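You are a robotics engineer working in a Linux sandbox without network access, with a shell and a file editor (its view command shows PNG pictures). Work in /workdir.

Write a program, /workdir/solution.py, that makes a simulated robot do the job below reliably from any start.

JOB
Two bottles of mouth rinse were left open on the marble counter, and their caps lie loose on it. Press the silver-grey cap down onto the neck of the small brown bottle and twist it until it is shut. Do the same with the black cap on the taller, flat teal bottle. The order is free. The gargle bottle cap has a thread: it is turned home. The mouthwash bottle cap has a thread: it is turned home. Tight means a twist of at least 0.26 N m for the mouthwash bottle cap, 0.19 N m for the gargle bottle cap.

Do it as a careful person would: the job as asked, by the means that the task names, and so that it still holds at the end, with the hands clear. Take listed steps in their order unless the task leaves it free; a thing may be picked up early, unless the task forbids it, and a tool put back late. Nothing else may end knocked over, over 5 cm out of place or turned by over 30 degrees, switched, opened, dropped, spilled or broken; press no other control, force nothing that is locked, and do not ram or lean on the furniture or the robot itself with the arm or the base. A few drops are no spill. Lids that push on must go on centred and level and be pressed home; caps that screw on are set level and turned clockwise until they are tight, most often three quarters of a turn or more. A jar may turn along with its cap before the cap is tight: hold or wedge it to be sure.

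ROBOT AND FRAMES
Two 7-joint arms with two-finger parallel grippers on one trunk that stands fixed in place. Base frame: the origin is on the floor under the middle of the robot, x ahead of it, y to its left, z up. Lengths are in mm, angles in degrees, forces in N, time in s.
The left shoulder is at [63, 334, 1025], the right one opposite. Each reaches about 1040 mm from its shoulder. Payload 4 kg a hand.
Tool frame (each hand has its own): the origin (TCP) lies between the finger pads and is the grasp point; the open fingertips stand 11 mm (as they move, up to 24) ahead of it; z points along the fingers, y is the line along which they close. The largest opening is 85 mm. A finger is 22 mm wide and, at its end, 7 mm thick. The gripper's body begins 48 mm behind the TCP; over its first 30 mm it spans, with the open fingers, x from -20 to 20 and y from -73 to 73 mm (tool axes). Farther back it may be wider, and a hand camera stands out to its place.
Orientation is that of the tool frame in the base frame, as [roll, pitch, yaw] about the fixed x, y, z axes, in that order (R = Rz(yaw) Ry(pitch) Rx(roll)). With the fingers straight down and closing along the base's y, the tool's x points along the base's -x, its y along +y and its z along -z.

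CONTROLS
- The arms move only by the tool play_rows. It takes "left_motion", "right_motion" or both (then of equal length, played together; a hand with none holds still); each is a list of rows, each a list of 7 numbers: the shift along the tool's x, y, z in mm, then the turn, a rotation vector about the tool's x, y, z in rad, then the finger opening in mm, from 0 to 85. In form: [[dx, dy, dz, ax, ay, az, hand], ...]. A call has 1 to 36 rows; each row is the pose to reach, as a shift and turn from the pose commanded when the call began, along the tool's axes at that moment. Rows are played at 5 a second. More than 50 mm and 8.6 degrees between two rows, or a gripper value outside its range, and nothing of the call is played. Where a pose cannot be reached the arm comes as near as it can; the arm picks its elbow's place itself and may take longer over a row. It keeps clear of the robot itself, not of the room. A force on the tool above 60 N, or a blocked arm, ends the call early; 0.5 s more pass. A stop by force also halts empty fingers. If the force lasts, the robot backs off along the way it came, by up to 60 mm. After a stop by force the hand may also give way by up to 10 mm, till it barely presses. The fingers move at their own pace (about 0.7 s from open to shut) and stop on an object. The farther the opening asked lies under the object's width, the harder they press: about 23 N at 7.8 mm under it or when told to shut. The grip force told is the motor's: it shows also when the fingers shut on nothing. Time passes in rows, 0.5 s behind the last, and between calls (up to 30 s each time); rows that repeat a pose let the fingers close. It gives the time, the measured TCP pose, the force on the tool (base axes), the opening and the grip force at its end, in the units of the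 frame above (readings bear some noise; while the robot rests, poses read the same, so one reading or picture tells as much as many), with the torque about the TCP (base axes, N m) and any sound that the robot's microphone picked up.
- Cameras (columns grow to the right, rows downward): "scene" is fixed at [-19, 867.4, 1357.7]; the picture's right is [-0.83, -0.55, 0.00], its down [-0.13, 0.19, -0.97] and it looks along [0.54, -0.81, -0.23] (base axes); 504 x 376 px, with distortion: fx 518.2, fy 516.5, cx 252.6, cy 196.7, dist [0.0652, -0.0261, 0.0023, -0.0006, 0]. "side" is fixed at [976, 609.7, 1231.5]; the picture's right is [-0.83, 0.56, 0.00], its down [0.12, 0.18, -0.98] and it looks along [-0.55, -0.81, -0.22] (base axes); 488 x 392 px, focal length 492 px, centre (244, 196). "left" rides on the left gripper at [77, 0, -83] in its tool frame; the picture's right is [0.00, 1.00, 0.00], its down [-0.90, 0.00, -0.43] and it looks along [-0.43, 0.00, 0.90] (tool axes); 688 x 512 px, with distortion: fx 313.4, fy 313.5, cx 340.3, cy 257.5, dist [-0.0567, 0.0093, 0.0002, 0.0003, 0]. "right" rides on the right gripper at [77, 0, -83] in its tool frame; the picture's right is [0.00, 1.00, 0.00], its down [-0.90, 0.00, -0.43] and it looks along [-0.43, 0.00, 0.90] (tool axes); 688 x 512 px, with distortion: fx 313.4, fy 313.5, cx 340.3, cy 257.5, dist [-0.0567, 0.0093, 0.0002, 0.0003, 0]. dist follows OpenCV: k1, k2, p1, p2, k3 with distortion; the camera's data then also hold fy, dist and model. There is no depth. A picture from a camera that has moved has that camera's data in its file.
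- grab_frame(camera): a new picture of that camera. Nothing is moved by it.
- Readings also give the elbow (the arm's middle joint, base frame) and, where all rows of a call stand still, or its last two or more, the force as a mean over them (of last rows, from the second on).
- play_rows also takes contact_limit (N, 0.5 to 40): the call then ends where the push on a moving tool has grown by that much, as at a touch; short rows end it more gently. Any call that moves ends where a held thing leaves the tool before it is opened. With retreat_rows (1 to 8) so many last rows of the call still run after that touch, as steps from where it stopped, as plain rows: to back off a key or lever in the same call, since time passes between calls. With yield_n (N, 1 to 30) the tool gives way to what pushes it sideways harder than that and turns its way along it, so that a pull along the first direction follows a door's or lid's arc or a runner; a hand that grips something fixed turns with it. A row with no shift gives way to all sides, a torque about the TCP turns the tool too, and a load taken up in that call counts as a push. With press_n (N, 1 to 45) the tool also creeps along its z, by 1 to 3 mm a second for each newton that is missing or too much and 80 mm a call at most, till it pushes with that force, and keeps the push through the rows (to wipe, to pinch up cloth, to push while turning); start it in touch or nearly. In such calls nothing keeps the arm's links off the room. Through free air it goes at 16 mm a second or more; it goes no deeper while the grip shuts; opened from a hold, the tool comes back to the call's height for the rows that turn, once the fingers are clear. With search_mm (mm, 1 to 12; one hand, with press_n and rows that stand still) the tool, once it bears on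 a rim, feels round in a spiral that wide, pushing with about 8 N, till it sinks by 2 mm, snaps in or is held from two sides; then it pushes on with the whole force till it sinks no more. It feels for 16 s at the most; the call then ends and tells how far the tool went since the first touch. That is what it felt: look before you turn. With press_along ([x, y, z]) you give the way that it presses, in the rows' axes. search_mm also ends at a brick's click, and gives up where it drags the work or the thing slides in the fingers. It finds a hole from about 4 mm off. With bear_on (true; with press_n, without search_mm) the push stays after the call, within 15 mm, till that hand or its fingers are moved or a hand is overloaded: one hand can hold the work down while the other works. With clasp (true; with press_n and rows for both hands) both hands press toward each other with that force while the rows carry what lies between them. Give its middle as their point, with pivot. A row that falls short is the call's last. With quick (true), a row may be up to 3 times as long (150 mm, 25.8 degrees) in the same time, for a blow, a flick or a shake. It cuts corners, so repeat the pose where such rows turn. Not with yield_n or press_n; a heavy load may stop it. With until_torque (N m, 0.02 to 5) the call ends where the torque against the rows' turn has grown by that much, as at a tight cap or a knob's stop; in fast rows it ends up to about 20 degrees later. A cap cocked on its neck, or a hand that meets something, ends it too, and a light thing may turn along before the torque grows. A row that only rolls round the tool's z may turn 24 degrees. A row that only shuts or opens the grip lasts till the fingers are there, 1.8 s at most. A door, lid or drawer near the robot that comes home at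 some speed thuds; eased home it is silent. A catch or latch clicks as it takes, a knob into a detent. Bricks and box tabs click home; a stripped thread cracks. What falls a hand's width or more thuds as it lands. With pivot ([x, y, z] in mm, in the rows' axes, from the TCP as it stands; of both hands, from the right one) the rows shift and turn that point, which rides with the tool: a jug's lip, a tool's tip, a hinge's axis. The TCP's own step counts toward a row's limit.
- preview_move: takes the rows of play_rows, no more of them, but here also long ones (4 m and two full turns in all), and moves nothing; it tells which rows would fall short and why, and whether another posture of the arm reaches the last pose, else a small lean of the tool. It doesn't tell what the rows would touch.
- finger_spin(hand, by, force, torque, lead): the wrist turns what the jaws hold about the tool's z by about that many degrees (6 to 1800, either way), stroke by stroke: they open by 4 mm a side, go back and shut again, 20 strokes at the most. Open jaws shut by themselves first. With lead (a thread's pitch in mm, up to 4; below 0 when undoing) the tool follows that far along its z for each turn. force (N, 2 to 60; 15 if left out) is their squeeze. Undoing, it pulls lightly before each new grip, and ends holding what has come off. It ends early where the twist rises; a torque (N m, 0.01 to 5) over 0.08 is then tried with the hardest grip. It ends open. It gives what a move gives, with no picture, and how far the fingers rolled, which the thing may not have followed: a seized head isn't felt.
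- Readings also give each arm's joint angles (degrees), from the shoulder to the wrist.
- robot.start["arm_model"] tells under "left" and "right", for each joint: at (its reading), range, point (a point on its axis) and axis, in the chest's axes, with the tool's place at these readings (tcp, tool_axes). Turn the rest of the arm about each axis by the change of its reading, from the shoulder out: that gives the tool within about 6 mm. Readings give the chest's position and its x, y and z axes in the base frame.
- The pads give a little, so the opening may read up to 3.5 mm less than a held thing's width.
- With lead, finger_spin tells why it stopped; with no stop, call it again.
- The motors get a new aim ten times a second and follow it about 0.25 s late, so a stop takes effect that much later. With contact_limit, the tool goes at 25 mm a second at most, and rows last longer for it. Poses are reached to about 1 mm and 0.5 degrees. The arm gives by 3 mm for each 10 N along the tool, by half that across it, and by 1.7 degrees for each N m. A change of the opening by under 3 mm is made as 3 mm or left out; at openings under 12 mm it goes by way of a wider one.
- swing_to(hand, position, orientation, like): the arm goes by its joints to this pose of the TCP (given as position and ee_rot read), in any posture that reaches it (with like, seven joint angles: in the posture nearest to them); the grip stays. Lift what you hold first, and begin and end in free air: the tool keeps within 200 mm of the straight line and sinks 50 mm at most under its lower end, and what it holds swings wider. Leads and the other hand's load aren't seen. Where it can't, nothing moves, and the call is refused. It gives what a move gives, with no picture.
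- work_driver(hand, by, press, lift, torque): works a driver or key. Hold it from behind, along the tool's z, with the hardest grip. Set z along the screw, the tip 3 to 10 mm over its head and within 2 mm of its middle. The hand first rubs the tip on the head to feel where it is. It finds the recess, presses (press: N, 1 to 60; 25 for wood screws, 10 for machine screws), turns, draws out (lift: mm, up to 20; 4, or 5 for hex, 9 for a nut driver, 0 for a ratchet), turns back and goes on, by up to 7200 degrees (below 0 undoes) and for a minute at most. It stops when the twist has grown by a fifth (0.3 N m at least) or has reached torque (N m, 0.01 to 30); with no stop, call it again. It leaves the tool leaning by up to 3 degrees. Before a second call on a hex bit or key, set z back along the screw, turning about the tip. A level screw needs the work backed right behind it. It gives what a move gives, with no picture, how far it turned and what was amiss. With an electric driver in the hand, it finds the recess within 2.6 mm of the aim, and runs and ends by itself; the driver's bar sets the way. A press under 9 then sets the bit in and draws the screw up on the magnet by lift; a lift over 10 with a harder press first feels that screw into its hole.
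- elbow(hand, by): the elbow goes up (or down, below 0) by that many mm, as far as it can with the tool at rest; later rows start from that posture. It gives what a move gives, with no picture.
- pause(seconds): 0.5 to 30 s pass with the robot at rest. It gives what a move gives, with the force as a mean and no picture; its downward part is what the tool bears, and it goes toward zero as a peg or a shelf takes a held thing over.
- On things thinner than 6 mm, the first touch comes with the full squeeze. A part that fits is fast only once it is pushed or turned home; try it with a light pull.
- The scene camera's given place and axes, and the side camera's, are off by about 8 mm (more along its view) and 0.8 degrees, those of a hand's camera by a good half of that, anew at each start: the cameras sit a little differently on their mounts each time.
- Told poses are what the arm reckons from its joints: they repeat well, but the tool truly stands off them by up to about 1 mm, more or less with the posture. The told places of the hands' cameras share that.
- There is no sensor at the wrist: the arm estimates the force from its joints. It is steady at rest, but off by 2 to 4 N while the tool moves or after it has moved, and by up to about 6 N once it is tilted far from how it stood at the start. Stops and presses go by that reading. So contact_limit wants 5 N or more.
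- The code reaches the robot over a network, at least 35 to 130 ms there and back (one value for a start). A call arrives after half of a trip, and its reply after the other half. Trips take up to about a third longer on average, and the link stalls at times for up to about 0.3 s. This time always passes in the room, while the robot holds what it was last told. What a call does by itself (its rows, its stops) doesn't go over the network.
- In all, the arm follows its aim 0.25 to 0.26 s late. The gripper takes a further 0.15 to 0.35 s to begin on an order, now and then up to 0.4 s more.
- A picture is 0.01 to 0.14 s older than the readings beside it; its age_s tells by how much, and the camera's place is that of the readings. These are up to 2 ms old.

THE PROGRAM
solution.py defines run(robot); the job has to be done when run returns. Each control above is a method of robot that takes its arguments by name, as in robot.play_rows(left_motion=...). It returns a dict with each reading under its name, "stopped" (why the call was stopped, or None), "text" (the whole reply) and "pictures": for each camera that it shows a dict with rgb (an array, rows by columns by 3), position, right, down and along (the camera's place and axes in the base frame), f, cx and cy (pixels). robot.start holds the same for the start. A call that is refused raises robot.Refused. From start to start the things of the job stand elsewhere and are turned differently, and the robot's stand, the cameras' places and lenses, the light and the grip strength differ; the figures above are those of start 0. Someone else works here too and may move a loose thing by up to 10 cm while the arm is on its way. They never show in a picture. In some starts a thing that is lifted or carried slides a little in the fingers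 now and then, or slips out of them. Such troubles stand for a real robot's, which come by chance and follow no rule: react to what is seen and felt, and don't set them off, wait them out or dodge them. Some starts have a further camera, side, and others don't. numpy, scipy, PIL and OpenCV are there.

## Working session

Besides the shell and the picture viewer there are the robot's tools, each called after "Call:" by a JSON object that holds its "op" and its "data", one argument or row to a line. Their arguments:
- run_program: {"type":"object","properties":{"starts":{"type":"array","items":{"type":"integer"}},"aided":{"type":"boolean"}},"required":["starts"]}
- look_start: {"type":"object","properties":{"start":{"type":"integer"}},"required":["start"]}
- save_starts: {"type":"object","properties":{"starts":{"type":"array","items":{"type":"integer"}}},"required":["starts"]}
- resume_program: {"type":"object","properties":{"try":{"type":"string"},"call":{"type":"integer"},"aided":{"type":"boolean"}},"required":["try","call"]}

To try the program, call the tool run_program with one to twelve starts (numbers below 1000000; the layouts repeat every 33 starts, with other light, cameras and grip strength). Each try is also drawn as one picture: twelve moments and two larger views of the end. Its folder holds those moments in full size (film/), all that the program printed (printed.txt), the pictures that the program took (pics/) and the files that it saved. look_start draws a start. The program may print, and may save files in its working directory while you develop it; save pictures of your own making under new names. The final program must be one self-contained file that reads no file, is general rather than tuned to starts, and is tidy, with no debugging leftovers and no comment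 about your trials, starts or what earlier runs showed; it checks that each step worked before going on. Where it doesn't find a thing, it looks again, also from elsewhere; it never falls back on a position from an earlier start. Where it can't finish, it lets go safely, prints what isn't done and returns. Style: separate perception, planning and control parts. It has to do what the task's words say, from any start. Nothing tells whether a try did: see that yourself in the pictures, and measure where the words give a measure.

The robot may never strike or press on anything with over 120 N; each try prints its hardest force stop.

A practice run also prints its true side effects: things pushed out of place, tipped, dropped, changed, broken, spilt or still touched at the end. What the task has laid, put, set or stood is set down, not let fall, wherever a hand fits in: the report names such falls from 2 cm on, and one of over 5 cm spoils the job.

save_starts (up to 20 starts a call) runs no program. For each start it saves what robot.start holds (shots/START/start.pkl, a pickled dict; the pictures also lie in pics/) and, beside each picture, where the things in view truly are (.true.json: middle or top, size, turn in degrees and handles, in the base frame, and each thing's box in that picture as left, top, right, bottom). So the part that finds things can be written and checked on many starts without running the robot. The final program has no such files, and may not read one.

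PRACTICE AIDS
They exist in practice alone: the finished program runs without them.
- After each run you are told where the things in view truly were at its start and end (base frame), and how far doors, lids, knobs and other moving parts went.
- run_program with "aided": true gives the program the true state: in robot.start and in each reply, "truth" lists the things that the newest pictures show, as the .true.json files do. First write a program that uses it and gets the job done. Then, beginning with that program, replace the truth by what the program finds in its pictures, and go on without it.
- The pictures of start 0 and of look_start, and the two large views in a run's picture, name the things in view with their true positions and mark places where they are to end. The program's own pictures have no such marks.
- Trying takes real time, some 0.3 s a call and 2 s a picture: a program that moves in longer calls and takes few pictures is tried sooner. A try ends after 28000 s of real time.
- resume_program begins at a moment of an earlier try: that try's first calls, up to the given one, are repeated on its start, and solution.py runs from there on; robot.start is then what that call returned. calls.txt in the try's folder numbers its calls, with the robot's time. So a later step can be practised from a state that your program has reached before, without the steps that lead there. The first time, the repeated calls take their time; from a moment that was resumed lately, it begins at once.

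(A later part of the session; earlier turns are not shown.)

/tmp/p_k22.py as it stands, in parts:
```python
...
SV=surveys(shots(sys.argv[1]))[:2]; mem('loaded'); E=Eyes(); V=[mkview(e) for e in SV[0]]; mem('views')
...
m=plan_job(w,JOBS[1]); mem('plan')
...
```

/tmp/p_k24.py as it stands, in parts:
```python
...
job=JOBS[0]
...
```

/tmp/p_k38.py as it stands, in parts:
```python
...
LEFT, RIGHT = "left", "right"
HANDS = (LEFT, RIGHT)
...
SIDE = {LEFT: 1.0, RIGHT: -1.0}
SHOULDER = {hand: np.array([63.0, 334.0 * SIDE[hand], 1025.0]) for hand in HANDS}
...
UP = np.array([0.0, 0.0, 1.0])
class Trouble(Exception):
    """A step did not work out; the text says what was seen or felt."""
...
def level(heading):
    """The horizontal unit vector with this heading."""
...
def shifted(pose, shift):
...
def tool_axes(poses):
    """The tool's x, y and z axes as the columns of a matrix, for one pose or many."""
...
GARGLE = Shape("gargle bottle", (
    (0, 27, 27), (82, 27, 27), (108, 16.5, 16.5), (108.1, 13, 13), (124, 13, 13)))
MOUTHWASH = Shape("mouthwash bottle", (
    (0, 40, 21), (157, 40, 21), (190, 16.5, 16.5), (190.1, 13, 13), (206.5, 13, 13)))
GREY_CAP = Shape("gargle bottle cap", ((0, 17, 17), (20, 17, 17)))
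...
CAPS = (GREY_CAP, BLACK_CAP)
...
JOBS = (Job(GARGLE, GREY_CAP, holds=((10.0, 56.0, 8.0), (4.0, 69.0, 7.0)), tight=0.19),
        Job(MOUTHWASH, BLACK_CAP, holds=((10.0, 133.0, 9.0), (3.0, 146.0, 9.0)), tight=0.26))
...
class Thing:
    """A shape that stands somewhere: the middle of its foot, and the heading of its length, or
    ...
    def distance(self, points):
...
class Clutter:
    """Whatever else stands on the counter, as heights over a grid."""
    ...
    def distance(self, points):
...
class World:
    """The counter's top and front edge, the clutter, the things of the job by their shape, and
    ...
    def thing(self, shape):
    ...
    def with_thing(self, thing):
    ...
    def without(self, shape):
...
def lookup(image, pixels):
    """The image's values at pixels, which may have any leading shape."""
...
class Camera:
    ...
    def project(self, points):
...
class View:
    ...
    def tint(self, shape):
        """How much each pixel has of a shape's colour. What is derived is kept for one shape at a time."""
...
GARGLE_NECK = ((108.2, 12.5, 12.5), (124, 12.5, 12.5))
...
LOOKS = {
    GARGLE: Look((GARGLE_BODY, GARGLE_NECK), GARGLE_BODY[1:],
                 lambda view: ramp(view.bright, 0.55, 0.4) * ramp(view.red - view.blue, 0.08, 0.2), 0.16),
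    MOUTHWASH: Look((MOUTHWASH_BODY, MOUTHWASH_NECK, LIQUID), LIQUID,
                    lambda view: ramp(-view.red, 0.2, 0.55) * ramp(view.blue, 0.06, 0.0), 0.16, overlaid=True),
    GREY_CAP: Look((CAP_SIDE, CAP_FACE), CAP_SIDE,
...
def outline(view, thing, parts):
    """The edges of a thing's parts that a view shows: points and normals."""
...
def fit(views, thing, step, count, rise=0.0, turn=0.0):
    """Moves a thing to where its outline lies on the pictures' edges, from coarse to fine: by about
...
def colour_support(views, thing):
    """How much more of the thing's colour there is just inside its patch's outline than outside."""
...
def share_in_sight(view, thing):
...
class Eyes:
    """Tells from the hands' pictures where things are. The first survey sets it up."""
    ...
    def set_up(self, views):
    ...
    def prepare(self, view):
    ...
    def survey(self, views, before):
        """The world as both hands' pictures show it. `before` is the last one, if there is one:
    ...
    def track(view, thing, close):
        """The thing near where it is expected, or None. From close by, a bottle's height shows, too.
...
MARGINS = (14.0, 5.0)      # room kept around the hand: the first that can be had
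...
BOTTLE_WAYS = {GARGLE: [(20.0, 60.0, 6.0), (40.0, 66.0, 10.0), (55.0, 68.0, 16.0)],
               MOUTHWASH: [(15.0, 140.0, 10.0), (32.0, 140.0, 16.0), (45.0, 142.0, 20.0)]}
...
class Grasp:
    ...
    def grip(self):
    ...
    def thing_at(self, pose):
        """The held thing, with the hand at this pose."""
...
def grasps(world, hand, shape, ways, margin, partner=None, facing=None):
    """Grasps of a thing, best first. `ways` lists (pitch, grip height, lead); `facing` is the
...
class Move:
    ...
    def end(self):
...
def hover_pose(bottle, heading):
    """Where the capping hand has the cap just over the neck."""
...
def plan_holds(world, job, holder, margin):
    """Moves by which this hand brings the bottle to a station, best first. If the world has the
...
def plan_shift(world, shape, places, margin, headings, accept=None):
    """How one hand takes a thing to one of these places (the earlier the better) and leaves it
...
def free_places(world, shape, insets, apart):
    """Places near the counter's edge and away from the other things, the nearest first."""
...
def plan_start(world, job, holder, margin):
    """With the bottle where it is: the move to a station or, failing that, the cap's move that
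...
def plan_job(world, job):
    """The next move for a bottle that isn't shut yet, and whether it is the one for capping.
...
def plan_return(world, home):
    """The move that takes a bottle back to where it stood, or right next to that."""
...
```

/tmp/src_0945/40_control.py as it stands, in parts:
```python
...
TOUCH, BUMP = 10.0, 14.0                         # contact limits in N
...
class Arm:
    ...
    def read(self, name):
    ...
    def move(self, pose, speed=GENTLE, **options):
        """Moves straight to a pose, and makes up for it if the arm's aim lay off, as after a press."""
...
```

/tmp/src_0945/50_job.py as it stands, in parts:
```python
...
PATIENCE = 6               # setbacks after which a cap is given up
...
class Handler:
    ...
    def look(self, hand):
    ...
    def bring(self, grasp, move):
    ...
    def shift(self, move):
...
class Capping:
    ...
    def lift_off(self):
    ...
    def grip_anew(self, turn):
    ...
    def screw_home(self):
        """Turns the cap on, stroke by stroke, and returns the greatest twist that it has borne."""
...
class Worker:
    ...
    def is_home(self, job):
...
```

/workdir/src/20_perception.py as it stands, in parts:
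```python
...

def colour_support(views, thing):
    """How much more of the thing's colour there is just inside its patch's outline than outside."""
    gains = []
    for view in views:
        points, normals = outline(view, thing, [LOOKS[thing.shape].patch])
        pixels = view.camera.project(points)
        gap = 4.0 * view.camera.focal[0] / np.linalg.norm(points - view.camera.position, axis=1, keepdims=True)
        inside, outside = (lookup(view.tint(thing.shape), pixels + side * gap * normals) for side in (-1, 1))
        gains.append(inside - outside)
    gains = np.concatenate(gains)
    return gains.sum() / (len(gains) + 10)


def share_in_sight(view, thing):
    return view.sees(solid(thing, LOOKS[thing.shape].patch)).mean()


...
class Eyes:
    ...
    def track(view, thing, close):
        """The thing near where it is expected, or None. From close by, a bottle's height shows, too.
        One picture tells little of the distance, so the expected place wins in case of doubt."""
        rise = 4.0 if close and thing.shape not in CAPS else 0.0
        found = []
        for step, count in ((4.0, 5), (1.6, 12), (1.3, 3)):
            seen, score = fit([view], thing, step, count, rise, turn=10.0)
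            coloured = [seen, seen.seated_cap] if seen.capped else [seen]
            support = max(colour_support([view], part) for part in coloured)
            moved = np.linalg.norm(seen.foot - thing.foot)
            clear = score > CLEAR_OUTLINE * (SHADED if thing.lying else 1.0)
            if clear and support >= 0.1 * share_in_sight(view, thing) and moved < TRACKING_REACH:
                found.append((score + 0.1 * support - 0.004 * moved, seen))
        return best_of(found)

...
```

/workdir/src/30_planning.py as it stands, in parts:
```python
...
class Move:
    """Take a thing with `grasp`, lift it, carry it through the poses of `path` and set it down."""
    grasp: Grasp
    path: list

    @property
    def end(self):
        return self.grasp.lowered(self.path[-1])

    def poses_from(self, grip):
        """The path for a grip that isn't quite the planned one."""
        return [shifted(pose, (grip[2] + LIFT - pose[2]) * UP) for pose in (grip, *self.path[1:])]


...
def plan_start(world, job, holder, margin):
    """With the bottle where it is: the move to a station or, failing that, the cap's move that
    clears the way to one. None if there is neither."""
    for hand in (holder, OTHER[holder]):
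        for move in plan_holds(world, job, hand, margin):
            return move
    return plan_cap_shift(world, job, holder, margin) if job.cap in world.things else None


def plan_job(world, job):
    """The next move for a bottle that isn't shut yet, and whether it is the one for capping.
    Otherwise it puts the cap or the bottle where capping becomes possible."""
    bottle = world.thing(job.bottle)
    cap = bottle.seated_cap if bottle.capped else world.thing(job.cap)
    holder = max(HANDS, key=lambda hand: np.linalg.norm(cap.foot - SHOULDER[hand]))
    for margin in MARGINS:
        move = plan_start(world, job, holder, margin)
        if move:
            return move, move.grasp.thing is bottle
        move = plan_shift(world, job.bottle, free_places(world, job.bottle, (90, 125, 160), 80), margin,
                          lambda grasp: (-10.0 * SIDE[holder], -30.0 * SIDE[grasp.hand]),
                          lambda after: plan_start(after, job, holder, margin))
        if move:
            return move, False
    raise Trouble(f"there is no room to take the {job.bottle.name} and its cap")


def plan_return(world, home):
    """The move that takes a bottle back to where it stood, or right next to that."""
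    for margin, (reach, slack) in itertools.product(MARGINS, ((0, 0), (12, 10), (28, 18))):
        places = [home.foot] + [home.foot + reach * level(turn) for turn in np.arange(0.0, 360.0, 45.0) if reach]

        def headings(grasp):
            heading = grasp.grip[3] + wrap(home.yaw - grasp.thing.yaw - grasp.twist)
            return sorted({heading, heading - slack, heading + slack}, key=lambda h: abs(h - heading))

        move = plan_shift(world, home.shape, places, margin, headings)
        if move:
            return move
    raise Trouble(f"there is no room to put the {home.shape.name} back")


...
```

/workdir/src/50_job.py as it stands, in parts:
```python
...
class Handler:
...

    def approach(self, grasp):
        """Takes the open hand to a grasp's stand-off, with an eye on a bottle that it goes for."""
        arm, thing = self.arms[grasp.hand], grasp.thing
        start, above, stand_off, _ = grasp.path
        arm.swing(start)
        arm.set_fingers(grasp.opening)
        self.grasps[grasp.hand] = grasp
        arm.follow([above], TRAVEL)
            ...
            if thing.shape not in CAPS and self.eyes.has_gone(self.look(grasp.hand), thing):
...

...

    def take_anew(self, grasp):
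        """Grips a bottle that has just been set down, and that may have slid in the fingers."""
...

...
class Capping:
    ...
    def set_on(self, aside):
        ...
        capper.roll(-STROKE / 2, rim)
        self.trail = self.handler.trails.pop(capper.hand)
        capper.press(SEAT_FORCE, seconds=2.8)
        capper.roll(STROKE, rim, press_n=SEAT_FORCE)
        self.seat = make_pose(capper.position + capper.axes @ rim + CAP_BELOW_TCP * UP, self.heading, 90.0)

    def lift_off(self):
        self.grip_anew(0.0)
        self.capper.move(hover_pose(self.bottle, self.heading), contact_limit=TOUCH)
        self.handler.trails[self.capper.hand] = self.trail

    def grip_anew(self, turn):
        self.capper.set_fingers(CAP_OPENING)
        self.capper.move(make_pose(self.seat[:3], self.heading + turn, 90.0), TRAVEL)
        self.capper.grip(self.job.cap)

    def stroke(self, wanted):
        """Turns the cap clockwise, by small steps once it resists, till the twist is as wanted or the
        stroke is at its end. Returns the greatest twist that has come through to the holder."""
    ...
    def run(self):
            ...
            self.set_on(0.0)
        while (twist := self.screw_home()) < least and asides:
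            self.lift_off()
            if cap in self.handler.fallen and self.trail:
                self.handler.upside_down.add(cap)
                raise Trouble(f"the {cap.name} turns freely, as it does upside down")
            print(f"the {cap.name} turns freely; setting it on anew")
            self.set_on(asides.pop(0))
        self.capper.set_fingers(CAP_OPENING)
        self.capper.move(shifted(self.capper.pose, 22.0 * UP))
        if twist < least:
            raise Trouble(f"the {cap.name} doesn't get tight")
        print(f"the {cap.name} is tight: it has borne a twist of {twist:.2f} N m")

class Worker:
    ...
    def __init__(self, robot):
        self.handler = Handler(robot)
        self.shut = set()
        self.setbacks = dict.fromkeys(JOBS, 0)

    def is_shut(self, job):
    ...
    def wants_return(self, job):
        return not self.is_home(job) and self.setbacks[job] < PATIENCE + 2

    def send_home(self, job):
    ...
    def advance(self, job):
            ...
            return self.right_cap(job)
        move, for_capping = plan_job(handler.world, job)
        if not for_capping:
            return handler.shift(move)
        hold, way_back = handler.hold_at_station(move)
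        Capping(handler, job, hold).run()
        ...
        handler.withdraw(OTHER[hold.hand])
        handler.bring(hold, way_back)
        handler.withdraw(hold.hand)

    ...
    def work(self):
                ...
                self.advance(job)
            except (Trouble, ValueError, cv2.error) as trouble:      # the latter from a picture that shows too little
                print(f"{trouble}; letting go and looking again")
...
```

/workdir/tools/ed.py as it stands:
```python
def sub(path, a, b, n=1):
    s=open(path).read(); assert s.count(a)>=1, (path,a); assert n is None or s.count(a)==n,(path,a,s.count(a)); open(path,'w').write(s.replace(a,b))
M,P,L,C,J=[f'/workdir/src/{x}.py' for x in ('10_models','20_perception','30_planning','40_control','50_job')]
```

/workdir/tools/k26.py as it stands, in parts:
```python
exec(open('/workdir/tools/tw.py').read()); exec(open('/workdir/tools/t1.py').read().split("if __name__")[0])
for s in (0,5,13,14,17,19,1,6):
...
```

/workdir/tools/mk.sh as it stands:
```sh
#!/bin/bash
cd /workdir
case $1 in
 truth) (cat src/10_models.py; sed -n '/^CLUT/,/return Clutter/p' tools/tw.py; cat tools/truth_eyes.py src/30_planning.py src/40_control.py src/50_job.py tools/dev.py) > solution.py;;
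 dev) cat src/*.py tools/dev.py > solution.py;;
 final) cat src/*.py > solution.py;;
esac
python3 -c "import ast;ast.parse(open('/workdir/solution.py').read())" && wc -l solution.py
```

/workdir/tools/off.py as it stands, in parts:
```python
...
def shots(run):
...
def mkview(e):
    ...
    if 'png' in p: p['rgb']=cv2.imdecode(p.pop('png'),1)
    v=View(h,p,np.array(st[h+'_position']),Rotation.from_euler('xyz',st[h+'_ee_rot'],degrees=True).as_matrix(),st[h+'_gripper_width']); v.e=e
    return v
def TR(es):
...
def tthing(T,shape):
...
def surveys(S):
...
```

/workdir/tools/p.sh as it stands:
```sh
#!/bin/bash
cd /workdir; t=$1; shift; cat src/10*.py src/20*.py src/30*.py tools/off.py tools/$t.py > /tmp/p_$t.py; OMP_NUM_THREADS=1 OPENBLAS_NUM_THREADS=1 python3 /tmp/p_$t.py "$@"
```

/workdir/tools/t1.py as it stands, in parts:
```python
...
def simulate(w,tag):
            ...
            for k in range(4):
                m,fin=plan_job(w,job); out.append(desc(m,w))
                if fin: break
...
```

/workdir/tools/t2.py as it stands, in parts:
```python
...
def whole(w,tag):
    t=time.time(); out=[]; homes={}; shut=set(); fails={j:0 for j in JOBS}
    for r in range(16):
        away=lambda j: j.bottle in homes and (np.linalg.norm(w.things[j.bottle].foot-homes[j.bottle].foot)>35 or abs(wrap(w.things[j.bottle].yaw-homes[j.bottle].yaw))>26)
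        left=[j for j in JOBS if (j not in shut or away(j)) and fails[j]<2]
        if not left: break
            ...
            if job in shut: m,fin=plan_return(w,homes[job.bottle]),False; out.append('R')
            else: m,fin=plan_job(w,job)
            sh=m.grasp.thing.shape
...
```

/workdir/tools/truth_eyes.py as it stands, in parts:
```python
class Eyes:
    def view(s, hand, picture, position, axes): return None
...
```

```bash
cd /workdir && cat > tools/k39.py <<'EOF'
rng=np.random.default_rng(int(sys.argv[2]))
def sup(view,thing,part):
    points, normals = outline(view, thing, [part])
    pixels = view.camera.project(points)
    gap = 4.0 * view.camera.focal[0] / np.linalg.norm(points - view.camera.position, axis=1, keepdims=True)
    i,o = (lookup(view.tint(thing.shape), pixels + side * gap * normals) for side in (-1, 1))
    return (i-o).sum()/(len(i)+10), i.sum()/(len(i)+10)
for run in eval(sys.argv[1]):
    S=shots(run); E=Eyes(); E.set_up([mkview(e) for e in surveys(S)[0]])
    c=[]
    for e in S:
        if not e['tag'].endswith(('aim','approach')): continue
        T=TR(e)
        if GARGLE.name not in T: continue
        th=tthing(T,GARGLE); p=np.array(e['state'][e['cam']+'_position'])
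        near=min([s for s in LOOKS if s.name in T],key=lambda s:tthing(T,s).distance(p))
        if near is GARGLE and T[GREY_CAP.name]['centre'][2]<900 if GREY_CAP.name in T else near is GARGLE: c.append((e,th))
    for e,th in c[:14]:
        v=E.prepare(mkview(e)); pitch=round(np.degrees(-np.arcsin(v.tool_axes[2,2])))
        for kind,off in (('T',np.zeros(3)),('F',rng.uniform(45,100)*level(rng.uniform(0,360)))):
            t=replace(th,foot=th.foot+off); sh=share_in_sight(v,t)
            if sh<0.5: continue
            out=[]
            for step,count in ((4.0,5),(1.6,12),(1.3,3)):
                s,sc=fit([v],t,step,count,0,turn=10.0); out.append((sc,np.linalg.norm(s.foot-t.foot),colour_support([v],s),*sup(v,s,GARGLE_NECK)))
            print(kind,run[-3:],e['n'],pitch,round(sh,1),np.array(max(out,key=lambda o:o[0]-0.004*o[1])),flush=True)
EOF
cat src/10*.py src/20*.py src/30*.py tools/off.py tools/k39.py > /tmp/p39.py; export OMP_NUM_THREADS=1 OPENBLAS_NUM_THREADS=1; time (python3 /tmp/p39.py "['034_start116','034_start99']" 1 > /tmp/a.txt & python3 /tmp/p39.py "['034_start109','034_start117']" 2 > /tmp/b.txt; wait); cat /tmp/a.txt /tmp/b.txt | sort -s -k1,1
```

```text
F 116 30 20 1.0 [0.27 7.39 0.   0.   0.  ]
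F 116 33 20 1.0 [0.27 7.66 0.   0.   0.  ]
F 116 36 20 0.8 [0.21 5.75 0.   0.01 0.01]
F 116 39 20 0.7 [0.24 8.66 0.   0.   0.  ]
F 116 73 55 1.0 [0.23 8.7  0.   0.   0.  ]
F 116 76 55 1.0 [0.23 7.91 0.   0.   0.  ]
F 116 79 55 1.0 [0.24 1.98 0.   0.   0.  ]
F 116 82 55 1.0 [ 0.32 12.91  0.03  0.04  0.18]
F 116 85 55 1.0 [ 0.29  3.74  0.1  -0.13  0.01]
F 116 88 55 0.8 [ 0.25 25.33 -0.16  0.    0.  ]
F 116 350 55 1.0 [0.24 2.28 0.   0.   0.  ]
F 116 380 55 1.0 [0.14 6.45 0.   0.   0.  ]
F 116 383 55 1.0 [ 0.29 28.51 -0.03  0.    0.  ]
F t99 33 10 1.0 [0.36 7.96 0.07 0.   0.  ]
F t99 36 10 1.0 [0.26 2.62 0.   0.   0.  ]
F t99 39 10 0.9 [0.29 7.29 0.   0.   0.  ]
F t99 42 10 1.0 [ 0.39 32.9   0.09  0.    0.  ]
F t99 45 10 1.0 [ 0.32 24.41  0.31  0.39  0.71]
F t99 48 10 1.0 [ 0.31 20.86  0.07 -0.13  0.  ]
F t99 51 10 1.0 [0.26 2.91 0.   0.   0.  ]
F t99 75 10 0.8 [ 0.31  2.14  0.   -0.    0.02]
F t99 138 10 1.0 [ 0.27  1.53 -0.    0.    0.  ]
F t99 141 10 0.7 [0.2  6.99 0.   0.   0.  ]
F t99 144 10 0.9 [ 0.25  6.72 -0.03  0.    0.  ]
F t99 147 10 1.0 [ 0.4  15.05  0.08  0.07  0.07]
F 109 33 10 1.0 [0.25 7.31 0.   0.   0.  ]
F 109 36 10 1.0 [ 0.25 10.85  0.    0.    0.  ]
F 109 39 10 0.6 [0.23 2.67 0.   0.   0.  ]
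F 109 42 10 1.0 [ 0.35 12.7   0.15 -0.17  0.  ]
F 109 45 10 1.0 [0.22 0.51 0.   0.   0.  ]
F 109 48 10 1.0 [ 0.28  8.5   0.09 -0.08  0.01]
F 109 80 55 1.0 [0.2  5.93 0.   0.   0.  ]
F 109 82 55 1.0 [0.2  4.08 0.   0.   0.  ]
F 109 269 10 0.8 [0.21 6.25 0.   0.   0.  ]
F 109 278 10 0.6 [0.16 7.   0.   0.   0.  ]
F 117 33 10 1.0 [ 0.28  2.62 -0.11  0.    0.  ]
F 117 36 10 1.0 [ 0.35 26.45  0.    0.    0.  ]
F 117 39 10 0.8 [ 0.38 19.97  0.    0.    0.  ]
F 117 79 10 0.5 [ 0.2  22.56  0.    0.    0.  ]
F 117 82 10 0.7 [0.22 2.54 0.   0.   0.  ]
F 117 85 10 0.9 [0.23 5.01 0.   0.   0.  ]
F 117 88 10 1.0 [ 0.24  7.78 -0.06  0.02  0.09]
F 117 91 10 1.0 [ 0.34  6.34  0.24 -0.19  0.05]
F 117 109 10 1.0 [0.25 6.37 0.   0.   0.  ]
F 117 112 10 1.0 [ 0.22  4.49 -0.01 -0.06  0.  ]
T 116 30 20 1.0 [0.51 4.49 0.54 0.43 0.74]
T 116 33 20 1.0 [0.5  4.37 0.6  0.46 0.77]
T 116 36 20 1.0 [0.52 5.7  0.55 0.41 0.7 ]
T 116 39 20 1.0 [0.51 1.12 0.55 0.41 0.71]
T 116 73 55 1.0 [0.45 1.62 0.14 0.43 0.8 ]
T 116 76 55 1.0 [0.48 1.41 0.14 0.44 0.8 ]
T 116 79 55 1.0 [0.49 1.04 0.22 0.45 0.8 ]
T 116 82 55 1.0 [0.46 1.44 0.3  0.47 0.82]
T 116 85 55 1.0 [0.5  1.27 0.39 0.48 0.85]
T 116 88 55 1.0 [0.47 1.18 0.25 0.62 0.88]
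T 116 91 55 1.0 [0.45 0.45 0.14 0.84 0.93]
T 116 350 55 1.0 [0.46 1.77 0.1  0.45 0.8 ]
T 116 380 55 1.0 [0.47 1.15 0.11 0.44 0.8 ]
T 116 383 55 1.0 [0.47 1.28 0.15 0.43 0.8 ]
T t99 33 10 1.0 [0.55 0.25 0.56 0.38 0.73]
T t99 36 10 1.0 [0.55 0.23 0.57 0.37 0.71]
T t99 39 10 1.0 [0.56 0.16 0.57 0.39 0.69]
T t99 42 10 1.0 [0.57 0.95 0.69 0.47 0.75]
T t99 45 10 1.0 [0.56 1.12 0.7  0.25 0.46]
T t99 48 10 1.0 [0.55 0.4  0.74 0.19 0.44]
T t99 51 10 1.0 [0.58 0.69 0.73 0.14 0.45]
T t99 75 10 0.9 [0.61 0.49 0.6  0.27 0.57]
T t99 79 10 0.9 [0.59 0.75 0.57 0.28 0.58]
T t99 135 10 1.0 [0.55 0.59 0.52 0.39 0.75]
T t99 138 10 1.0 [0.57 0.92 0.52 0.41 0.76]
T t99 141 10 1.0 [0.55 1.03 0.55 0.43 0.77]
T t99 144 10 1.0 [0.56 1.12 0.53 0.44 0.76]
T t99 147 10 1.0 [0.56 1.03 0.57 0.45 0.75]
T 109 33 10 1.0 [0.56 1.95 0.46 0.37 0.7 ]
T 109 36 10 1.0 [0.55 0.57 0.41 0.48 0.79]
T 109 39 10 1.0 [0.54 0.36 0.44 0.48 0.76]
T 109 42 10 1.0 [0.53 0.5  0.54 0.45 0.68]
T 109 45 10 1.0 [0.52 1.13 0.48 0.34 0.47]
T 109 48 10 1.0 [0.56 1.75 0.37 0.37 0.51]
T 109 80 55 1.0 [0.5  0.25 0.31 0.46 0.85]
T 109 82 55 1.0 [0.51 0.16 0.31 0.46 0.85]
T 109 85 55 1.0 [0.47 0.56 0.02 0.71 0.89]
T 109 278 10 0.7 [0.58 0.89 0.13 0.24 0.65]
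T 109 281 10 1.0 [0.62 0.72 0.24 0.28 0.66]
T 117 33 10 1.0 [0.55 0.2  0.54 0.37 0.71]
T 117 36 10 1.0 [0.56 0.4  0.56 0.39 0.7 ]
T 117 39 10 0.8 [0.57 0.8  0.26 0.2  0.59]
T 117 70 10 1.0 [0.55 1.24 0.49 0.34 0.71]
T 117 73 10 1.0 [0.58 1.35 0.47 0.37 0.73]
T 117 76 10 1.0 [0.56 1.62 0.47 0.35 0.69]
T 117 79 10 1.0 [0.56 1.06 0.49 0.37 0.7 ]
T 117 82 10 1.0 [0.55 0.81 0.53 0.4  0.72]
T 117 85 10 1.0 [0.57 0.59 0.63 0.47 0.77]
T 117 88 10 1.0 [0.55 0.16 0.74 0.35 0.58]
T 117 91 10 1.0 [0.54 0.2  0.74 0.27 0.54]
T 117 94 10 1.0 [0.54 0.8  0.65 0.36 0.67]
T 117 109 10 0.9 [0.56 0.67 0.63 0.39 0.7 ]
T 117 112 10 0.9 [0.59 0.63 0.61 0.36 0.68]
real	0m13.466s
user	0m22.492s
sys	0m1.180s
```

```bash
cd /workdir && python3 - <<'EOF'
exec(open('/workdir/tools/ed.py').read())
sub(P,'''def colour_support(views, thing):
    """How much more of the thing's colour there is just inside its patch's outline than outside."""
    gains = []
    for view in views:
        points, normals = outline(view, thing, [LOOKS[thing.shape].patch])
''','''def colour_support(views, thing, part=None):
    """How much more of the thing's colour there is just inside a part's outline than outside.
    By default, the part is its patch."""
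    gains = []
    for view in views:
        points, normals = outline(view, thing, [part or LOOKS[thing.shape].patch])
''')
sub(P,'''def share_in_sight(view, thing):''','''def best_support(view, thing):
    """From above, a bottle's glass may mirror the room, so its neck or cap counts as well."""
    parts = [(thing, None)]
    if thing.shape not in CAPS:
        parts.append((thing.seated_cap, None) if thing.capped else (thing, LOOKS[thing.shape].parts[1]))
    return max(colour_support([view], *part) for part in parts)


def share_in_sight(view, thing):''')
sub(P,'''            coloured = [seen, seen.seated_cap] if seen.capped else [seen]
            support = max(colour_support([view], part) for part in coloured)
            moved = np.linalg.norm(seen.foot - thing.foot)
''','''            support, moved = best_support(view, seen), np.linalg.norm(seen.foot - thing.foot)
''')
sub(J,'''    def take_anew(self, grasp):''','''    def note_cap(self, hand, capped):
        """Notes that the bottle in a hand has got its cap, or lost it."""
        grasp = self.grasps[hand]
        self.grasps[hand] = replace(grasp, thing=replace(grasp.thing, capped=capped))
        self.world = self.world.with_thing(self.grasps[hand].thing)

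    def take_anew(self, grasp):''')
sub(J,'''        self.trail = self.handler.trails.pop(capper.hand)
''','''        self.trail = self.handler.trails.pop(capper.hand)
        self.handler.note_cap(self.holder.hand, True)
''')
sub(J,'''    def lift_off(self):
        self.grip_anew(0.0)
        self.capper.move(hover_pose(self.bottle, self.heading), contact_limit=TOUCH)
        self.handler.trails[self.capper.hand] = self.trail
''','''    def lift_off(self):
        """Takes a cap that turns freely off again, and has a new look at the bare neck."""
        handler, bare = self.handler, replace(self.bottle, capped=False)
        self.grip_anew(0.0)
        hover = hover_pose(bare, self.heading)
        self.capper.move(hover, contact_limit=TOUCH)
        handler.trails[self.capper.hand] = self.trail
        handler.note_cap(self.holder.hand, False)
        self.capper.move(shifted(hover, 16.0 * UP))
        self.bottle = handler.eyes.track(handler.look(self.holder.hand), bare, close=True) or bare
        self.capper.move(hover, contact_limit=BUMP)
''')
sub(J,'''        while (twist := self.screw_home()) < least and asides:
            self.lift_off()
''','''        while (twist := self.screw_home()) < least:
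            self.lift_off()
''')
sub(J,'''            print(f"the {cap.name} turns freely; setting it on anew")
''','''            if not asides:
                raise Trouble(f"the {cap.name} doesn't get tight")
            print(f"the {cap.name} turns freely; setting it on anew")
''')
sub(J,'''        if twist < least:
            raise Trouble(f"the {cap.name} doesn't get tight")
        print(f"the {cap.name} is tight''','''        print(f"the {cap.name} is tight''')
sub(J,'''        handler.bring(hold, way_back)
''','''        handler.bring(handler.grasps[hold.hand], way_back)
''')
sub(J,'''(Trouble, ValueError, cv2.error) as trouble:      # the latter from a picture that shows too little''','''(Trouble, ValueError, LookupError, cv2.error) as trouble:      # the latter from too poor a picture''')
EOF
cat > tools/k40.py <<'EOF'
run=sys.argv[1]; S=shots(run); SV=surveys(S); E=Eyes(); w=None; W=[]
for k in eval(sys.argv[2]):
    w=E.survey([mkview(e) for e in SV[k]],w); W.append((w.top,w.edge,w.clutter.corner,w.clutter.heights,[(t.shape.name,t.foot,t.yaw,t.capped) for t in w.things.values()]))
pickle.dump(W,open(f'/tmp/w_{run}.pkl','wb')); print(len(SV),W[-1][-1])
EOF
tools/p.sh k40 034_start146 "(0,3)"; grep -n "world\|>>>" runs/034_start146/log.txt | cut -c1-200
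```

```text
9 [('gargle bottle', array([772.75,  -2.75, 848.71]), np.float64(0.0), True), ('mouthwash bottle', array([ 785.75, -117.92,  848.71]), np.float64(65.85), False), ('mouthwash bottle cap', array([ 700.25, -169.75,  848.71]), np.float64(0.0), False)]
17:    world 848.7 620.0 g[815.3  71.5]0 gC[710.  169.8]0 m[ 785.8 -117.9]66 mC[ 700.2 -169.8]0
35:>>> the gargle bottle isn't where it was; letting go and looking again
58:    world 848.7 620.0 g[772.2  -3. ]0 gC[710.  169.8]0 m[ 785.8 -117.5]66 mC[ 700.2 -169.5]0
174:>>> the gargle bottle cap is tight: it has borne a twist of 0.58 N m
214:    world 849.5 620.0 g+[772.7  -3.5]0 m[ 785.8 -117.6]66 mC[ 700.5 -169.5]0
215:>>> there is no room to take the mouthwash bottle and its cap; letting go and looking again
232:    world 849.5 620.0 g+[772.8  -2.8]0 m[ 785.8 -117.9]66 mC[ 700.2 -169.8]0
233:>>> there is no room to take the mouthwash bottle and its cap; letting go and looking again
250:    world 849.5 620.0 g+[772.8  -3.4]0 m[ 785.8 -117.8]66 mC[ 700.2 -169.5]0
251:>>> there is no room to take the mouthwash bottle and its cap; letting go and looking again
268:    world 849.5 620.0 g+[772.5  -2.6]0 m[ 785.8 -117.8]66 mC[ 700.2 -169.8]0
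269:>>> there is no room to take the mouthwash bottle and its cap; letting go and looking again
287:    world 849.5 620.0 g+[772.5  -3.5]0 m[ 785.8 -117.8]66 mC[ 700.2 -169.5]0
288:>>> there is no room to take the mouthwash bottle and its cap; letting go and looking again
305:    world 849.5 620.0 g+[772.8  -2.9]0 m[ 785.9 -117.8]66 mC[ 700.5 -169.8]0
306:>>> there is no room to take the mouthwash bottle and its cap; letting go and looking again
323:    world 849.5 620.0 g+[772.6  -3.2]0 m[ 785.8 -117.6]66 mC[ 700.2 -169.5]0
324:>>> not done: the mouthwash bottle cap isn't tight on its bottle
```

```bash
cd /workdir && cat > tools/k41.py <<'EOF'
SH={s.name:s for s in LOOKS}
def load(run,k):
    top,edge,corner,H,T=pickle.load(open(f'/tmp/w_{run}.pkl','rb'))[k]
    return World(top,edge,Clutter(corner,H),{SH[n]:Thing(SH[n],f,y,c) for n,f,y,c in T})
def desc(m): return m and f"{m.grasp.thing.shape.name} {m.grasp.hand[0]} h={m.grasp.grip[3]:.0f} p={m.grasp.grip[4]:.0f} ->{m.grasp.thing_at(m.end).foot[:2]},{m.end[3]:.0f} n={len(m.path)}"
w=load('034_start146',1); job=JOBS[1]
H=w.clutter.heights; im=np.dstack([255-np.clip(H,0,255)]*3).astype(np.uint8); K=5
im=cv2.resize(im,None,fx=K,fy=K,interpolation=cv2.INTER_NEAREST)
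for t in w.things.values():
    for p in t.points(): c=((p-w.clutter.corner)/6*K).astype(int); cv2.circle(im,(c[1],c[0]),1,(0,0,255),-1)
e=int((w.edge-w.clutter.corner[0])/6*K); cv2.line(im,(0,e),(2000,e),(255,0,0))
cv2.imwrite('/tmp/a.png',im[::-1,::-1])
for tag,ww in (('as is',w),('no gargle',w.without(GARGLE))):
    for hand in HANDS:
        for way in list(job.holds)+BOTTLE_WAYS[MOUTHWASH]:
            print(tag,hand,way,[(round(g.grip[3]),round(g.cost)) for g in itertools.islice(grasps(ww,hand,MOUTHWASH,[way],5.0),3)])
    t=time.time()
    try: m,f=plan_job(ww,job); print(desc(m),f,time.time()-t)
    except Trouble as x: print(x,time.time()-t)
EOF
tools/p.sh k41
```

```text
as is left (10.0, 133.0, 9.0) []
as is left (3.0, 146.0, 9.0) []
as is left (15.0, 140.0, 10.0) []
as is left (32.0, 140.0, 16.0) []
as is left (45.0, 142.0, 20.0) []
as is right (10.0, 133.0, 9.0) []
as is right (3.0, 146.0, 9.0) []
as is right (15.0, 140.0, 10.0) []
as is right (32.0, 140.0, 16.0) [(45, 11)]
as is right (45.0, 142.0, 20.0) [(66, -28), (58, -24), (74, -22)]
there is no room to take the mouthwash bottle and its cap 19.91001033782959
no gargle left (10.0, 133.0, 9.0) []
no gargle left (3.0, 146.0, 9.0) []
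no gargle left (15.0, 140.0, 10.0) []
no gargle left (32.0, 140.0, 16.0) []
no gargle left (45.0, 142.0, 20.0) []
no gargle right (10.0, 133.0, 9.0) []
no gargle right (3.0, 146.0, 9.0) []
no gargle right (15.0, 140.0, 10.0) []
no gargle right (32.0, 140.0, 16.0) [(45, 11)]
no gargle right (45.0, 142.0, 20.0) [(66, -28), (58, -24), (74, -22)]
mouthwash bottle r h=66 p=45 ->[780. -90.],-10 n=2 False 2.9044442176818848
```

View /tmp/a.png

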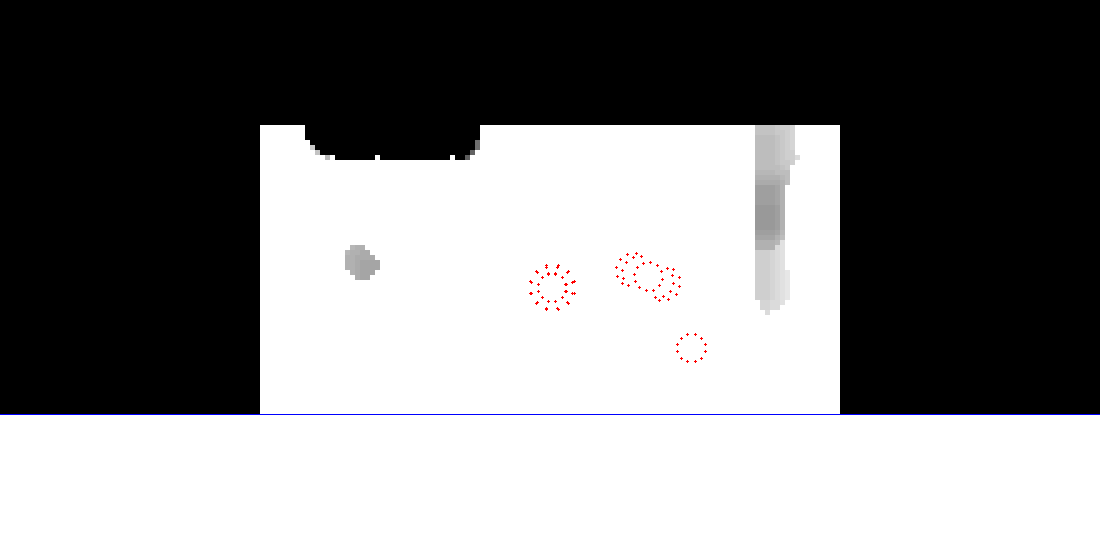

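```bash
cd /workdir && sed '/^H=w.clutter/,$d' tools/k41.py > tools/k42.py && cat >> tools/k42.py <<'EOF'
holder=LEFT
def acc(after):
    t=time.time(); r=plan_start(after,job,holder,margin); b=after.things[MOUTHWASH]; print('  try',b.foot[:2],round(b.yaw),desc(r),round(time.time()-t,1)); return None
for margin in MARGINS[:1]:
    pl=free_places(w, job.bottle, (90, 125, 160), 80); print(np.array(pl)[:,:2].tolist())
    plan_shift(w, job.bottle, pl, margin, lambda grasp: (-10.0 * SIDE[holder], -30.0 * SIDE[grasp.hand]), acc)
for p in pl[:24]:
    for yaw in (-10,30):
        acc(w.with_thing(Thing(MOUTHWASH,p,yaw)))
EOF
tools/p.sh k42
```

```text
[[710.0, 90.0], [780.0, 120.0], [745.0, 120.0], [710.0, 120.0], [780.0, 150.0], [745.0, 150.0], [710.0, 150.0], [745.0, 180.0], [710.0, 180.0], [710.0, 210.0], [710.0, 240.0], [745.0, 270.0], [710.0, 270.0]]
  try [710.  90.] -10 None 2.3
  try [710.  90.] 30 None 2.5
  try [710.  90.] -10 None 2.4
  try [710.  90.] 30 None 2.3
  try [780. 120.] -10 None 2.4
  try [780. 120.] 30 None 4.4
  try [745. 120.] -10 None 2.9
  try [745. 120.] 30 None 2.8
  try [710. 120.] -10 None 3.0
  try [710. 120.] 30 None 4.6
  try [780. 150.] -10 None 5.6
  try [780. 150.] 30 None 5.1
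  try [745. 150.] -10 None 2.8
  try [745. 150.] 30 None 2.0
  try [710. 150.] -10 None 2.7
  try [710. 150.] 30 None 3.6
  try [745. 180.] -10 None 2.6
  try [745. 180.] 30 None 5.5
  try [710. 180.] -10 None 1.6
  try [710. 180.] 30 None 3.7
  try [710. 210.] -10 None 1.7
  try [710. 210.] 30 None 1.8
  try [710. 240.] -10 None 2.3
  try [710. 240.] 30 None 2.1
  try [745. 270.] -10 None 5.4
  try [745. 270.] 30 None 5.1
  try [710. 270.] -10 None 3.7
  try [710. 270.] 30 None 3.4
```

```bash
cd /workdir && python3 - <<'EOF'
exec(open('/workdir/tools/ed.py').read())
s=open(L).read()
a=s.index('def plan_job('); b=s.index('def plan_return(')
new='''def plan_own(world, job, margin, apart):
    """The next move with the job's own things, or None. A bottle that can't be brought to a station
    from where it stands is first stood elsewhere, this far from the other things."""
    bottle = world.thing(job.bottle)
    cap = bottle.seated_cap if bottle.capped else world.thing(job.cap)
    holder = max(HANDS, key=lambda hand: np.linalg.norm(cap.foot - SHOULDER[hand]))
    return plan_start(world, job, holder, margin) or plan_shift(
        world, job.bottle, free_places(world, job.bottle, (90, 125, 160), apart), margin,
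        lambda grasp: (-10.0 * SIDE[holder], -30.0 * SIDE[grasp.hand]),
        lambda after: plan_start(after, job, holder, margin))


def plan_job(world, job):
    """The next move for a bottle that isn't shut yet. Unless it is the one for capping, it puts the
    cap or the bottle where capping becomes possible or, as a last resort, the other bottle aside."""
    tight = MARGINS[-1]
    for margin, apart in ((MARGINS[0], 80), (tight, 80), (tight, 45)):
        move = plan_own(world, job, margin, apart)
        if move:
            return move
    for shape in set(world.things) - {job.bottle, *CAPS}:
        places = free_places(world, shape, (60, 100, 150, 200), 170)
        move = plan_own(world.without(shape), job, tight, 80) and plan_shift(
            world, shape, places, tight, lambda grasp: (grasp.grip[3], -30.0 * SIDE[grasp.hand]))
        if move and np.linalg.norm(move.end[:2] - move.grasp.grip[:2]) > 40.0:
            return move
    raise Trouble(f"there is no room to take the {job.bottle.name} and its cap")


'''
open(L,'w').write(s[:a]+new+s[b:])
sub(L,'''    """Take a thing with `grasp`, lift it, carry it through the poses of `path` and set it down."""
    grasp: Grasp
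    path: list
''','''    """Take a thing with `grasp`, lift it, carry it through the poses of `path` and set it down."""
    grasp: Grasp
    path: list
    for_capping: bool = False
''')
sub(L,'''        for move in plan_holds(world, job, hand, margin):
            return move
''','''        for move in plan_holds(world, job, hand, margin):
            return replace(move, for_capping=True)
''')
sub(J,'''        move, for_capping = plan_job(handler.world, job)
        if not for_capping:
            return handler.shift(move)
''','''        move = plan_job(handler.world, job)
        if not move.for_capping:
            self.put_aside |= {move.grasp.thing.shape} - {job.bottle}
            return handler.shift(move)
''')
sub(J,'''        self.shut = set()
''','''        self.shut = set()
        self.put_aside = set()      # what was in the way, and stays aside till the caps are on
''')
sub(J,'''        return not self.is_home(job) and self.setbacks[job] < PATIENCE + 2
''','''        waiting = job.bottle in self.put_aside and any(map(self.wants_cap, JOBS))
        return not waiting and not self.is_home(job) and self.setbacks[job] < PATIENCE + 2
''')
sub('/workdir/tools/t1.py','m,fin=plan_job(w,job); out','m=plan_job(w,job); fin=m.for_capping; out')
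sub('/workdir/tools/t2.py',"else: m,fin=plan_job(w,job)","else: m=plan_job(w,job); fin=m.for_capping; aside|={m.grasp.thing.shape}-{job.bottle}")
sub('/workdir/tools/t2.py',"shut=set();","shut=set(); aside=set();")
sub('/workdir/tools/t2.py',"(j not in shut or away(j))","(j not in shut or away(j) and not (j.bottle in aside and any(k not in shut and fails[k]<2 for k in JOBS)))")
EOF
sed '/^H=w.clutter/,$d' tools/k41.py > tools/k42.py && cat >> tools/k42.py <<'EOF'
for k in range(4):
    t=time.time(); m=plan_job(w,job); print(desc(m),m.for_capping,time.time()-t)
    if m.for_capping: break
    w=w.with_thing(m.grasp.thing_at(m.end))
EOF
tools/p.sh k42; tools/mk.sh dev; awk 'length>120' src/*.py
```

```text
mouthwash bottle r h=45 p=32 ->[ 780. -120.],-10 n=2 False 29.805859565734863
mouthwash bottle cap r h=-16 p=72 ->[662. -30.],30 n=3 False 1.6342270374298096
mouthwash bottle l h=-2 p=10 ->[ 666. -220.],-10 n=2 True 0.32020092010498047
1983 solution.py
```

```bash
cd /workdir && cat src/10_models.py src/30_planning.py tools/tw.py <(sed '/^if __name__/,$d' tools/t1.py) tools/t2.py > /tmp/t.py && (OMP_NUM_THREADS=1 OPENBLAS_NUM_THREADS=1 nohup nice -n 19 python3 /tmp/t.py "list(range(70,170))+[69]" > /tmp/t2_long.txt 2>&1 &) ; echo started
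```

```text
started
```

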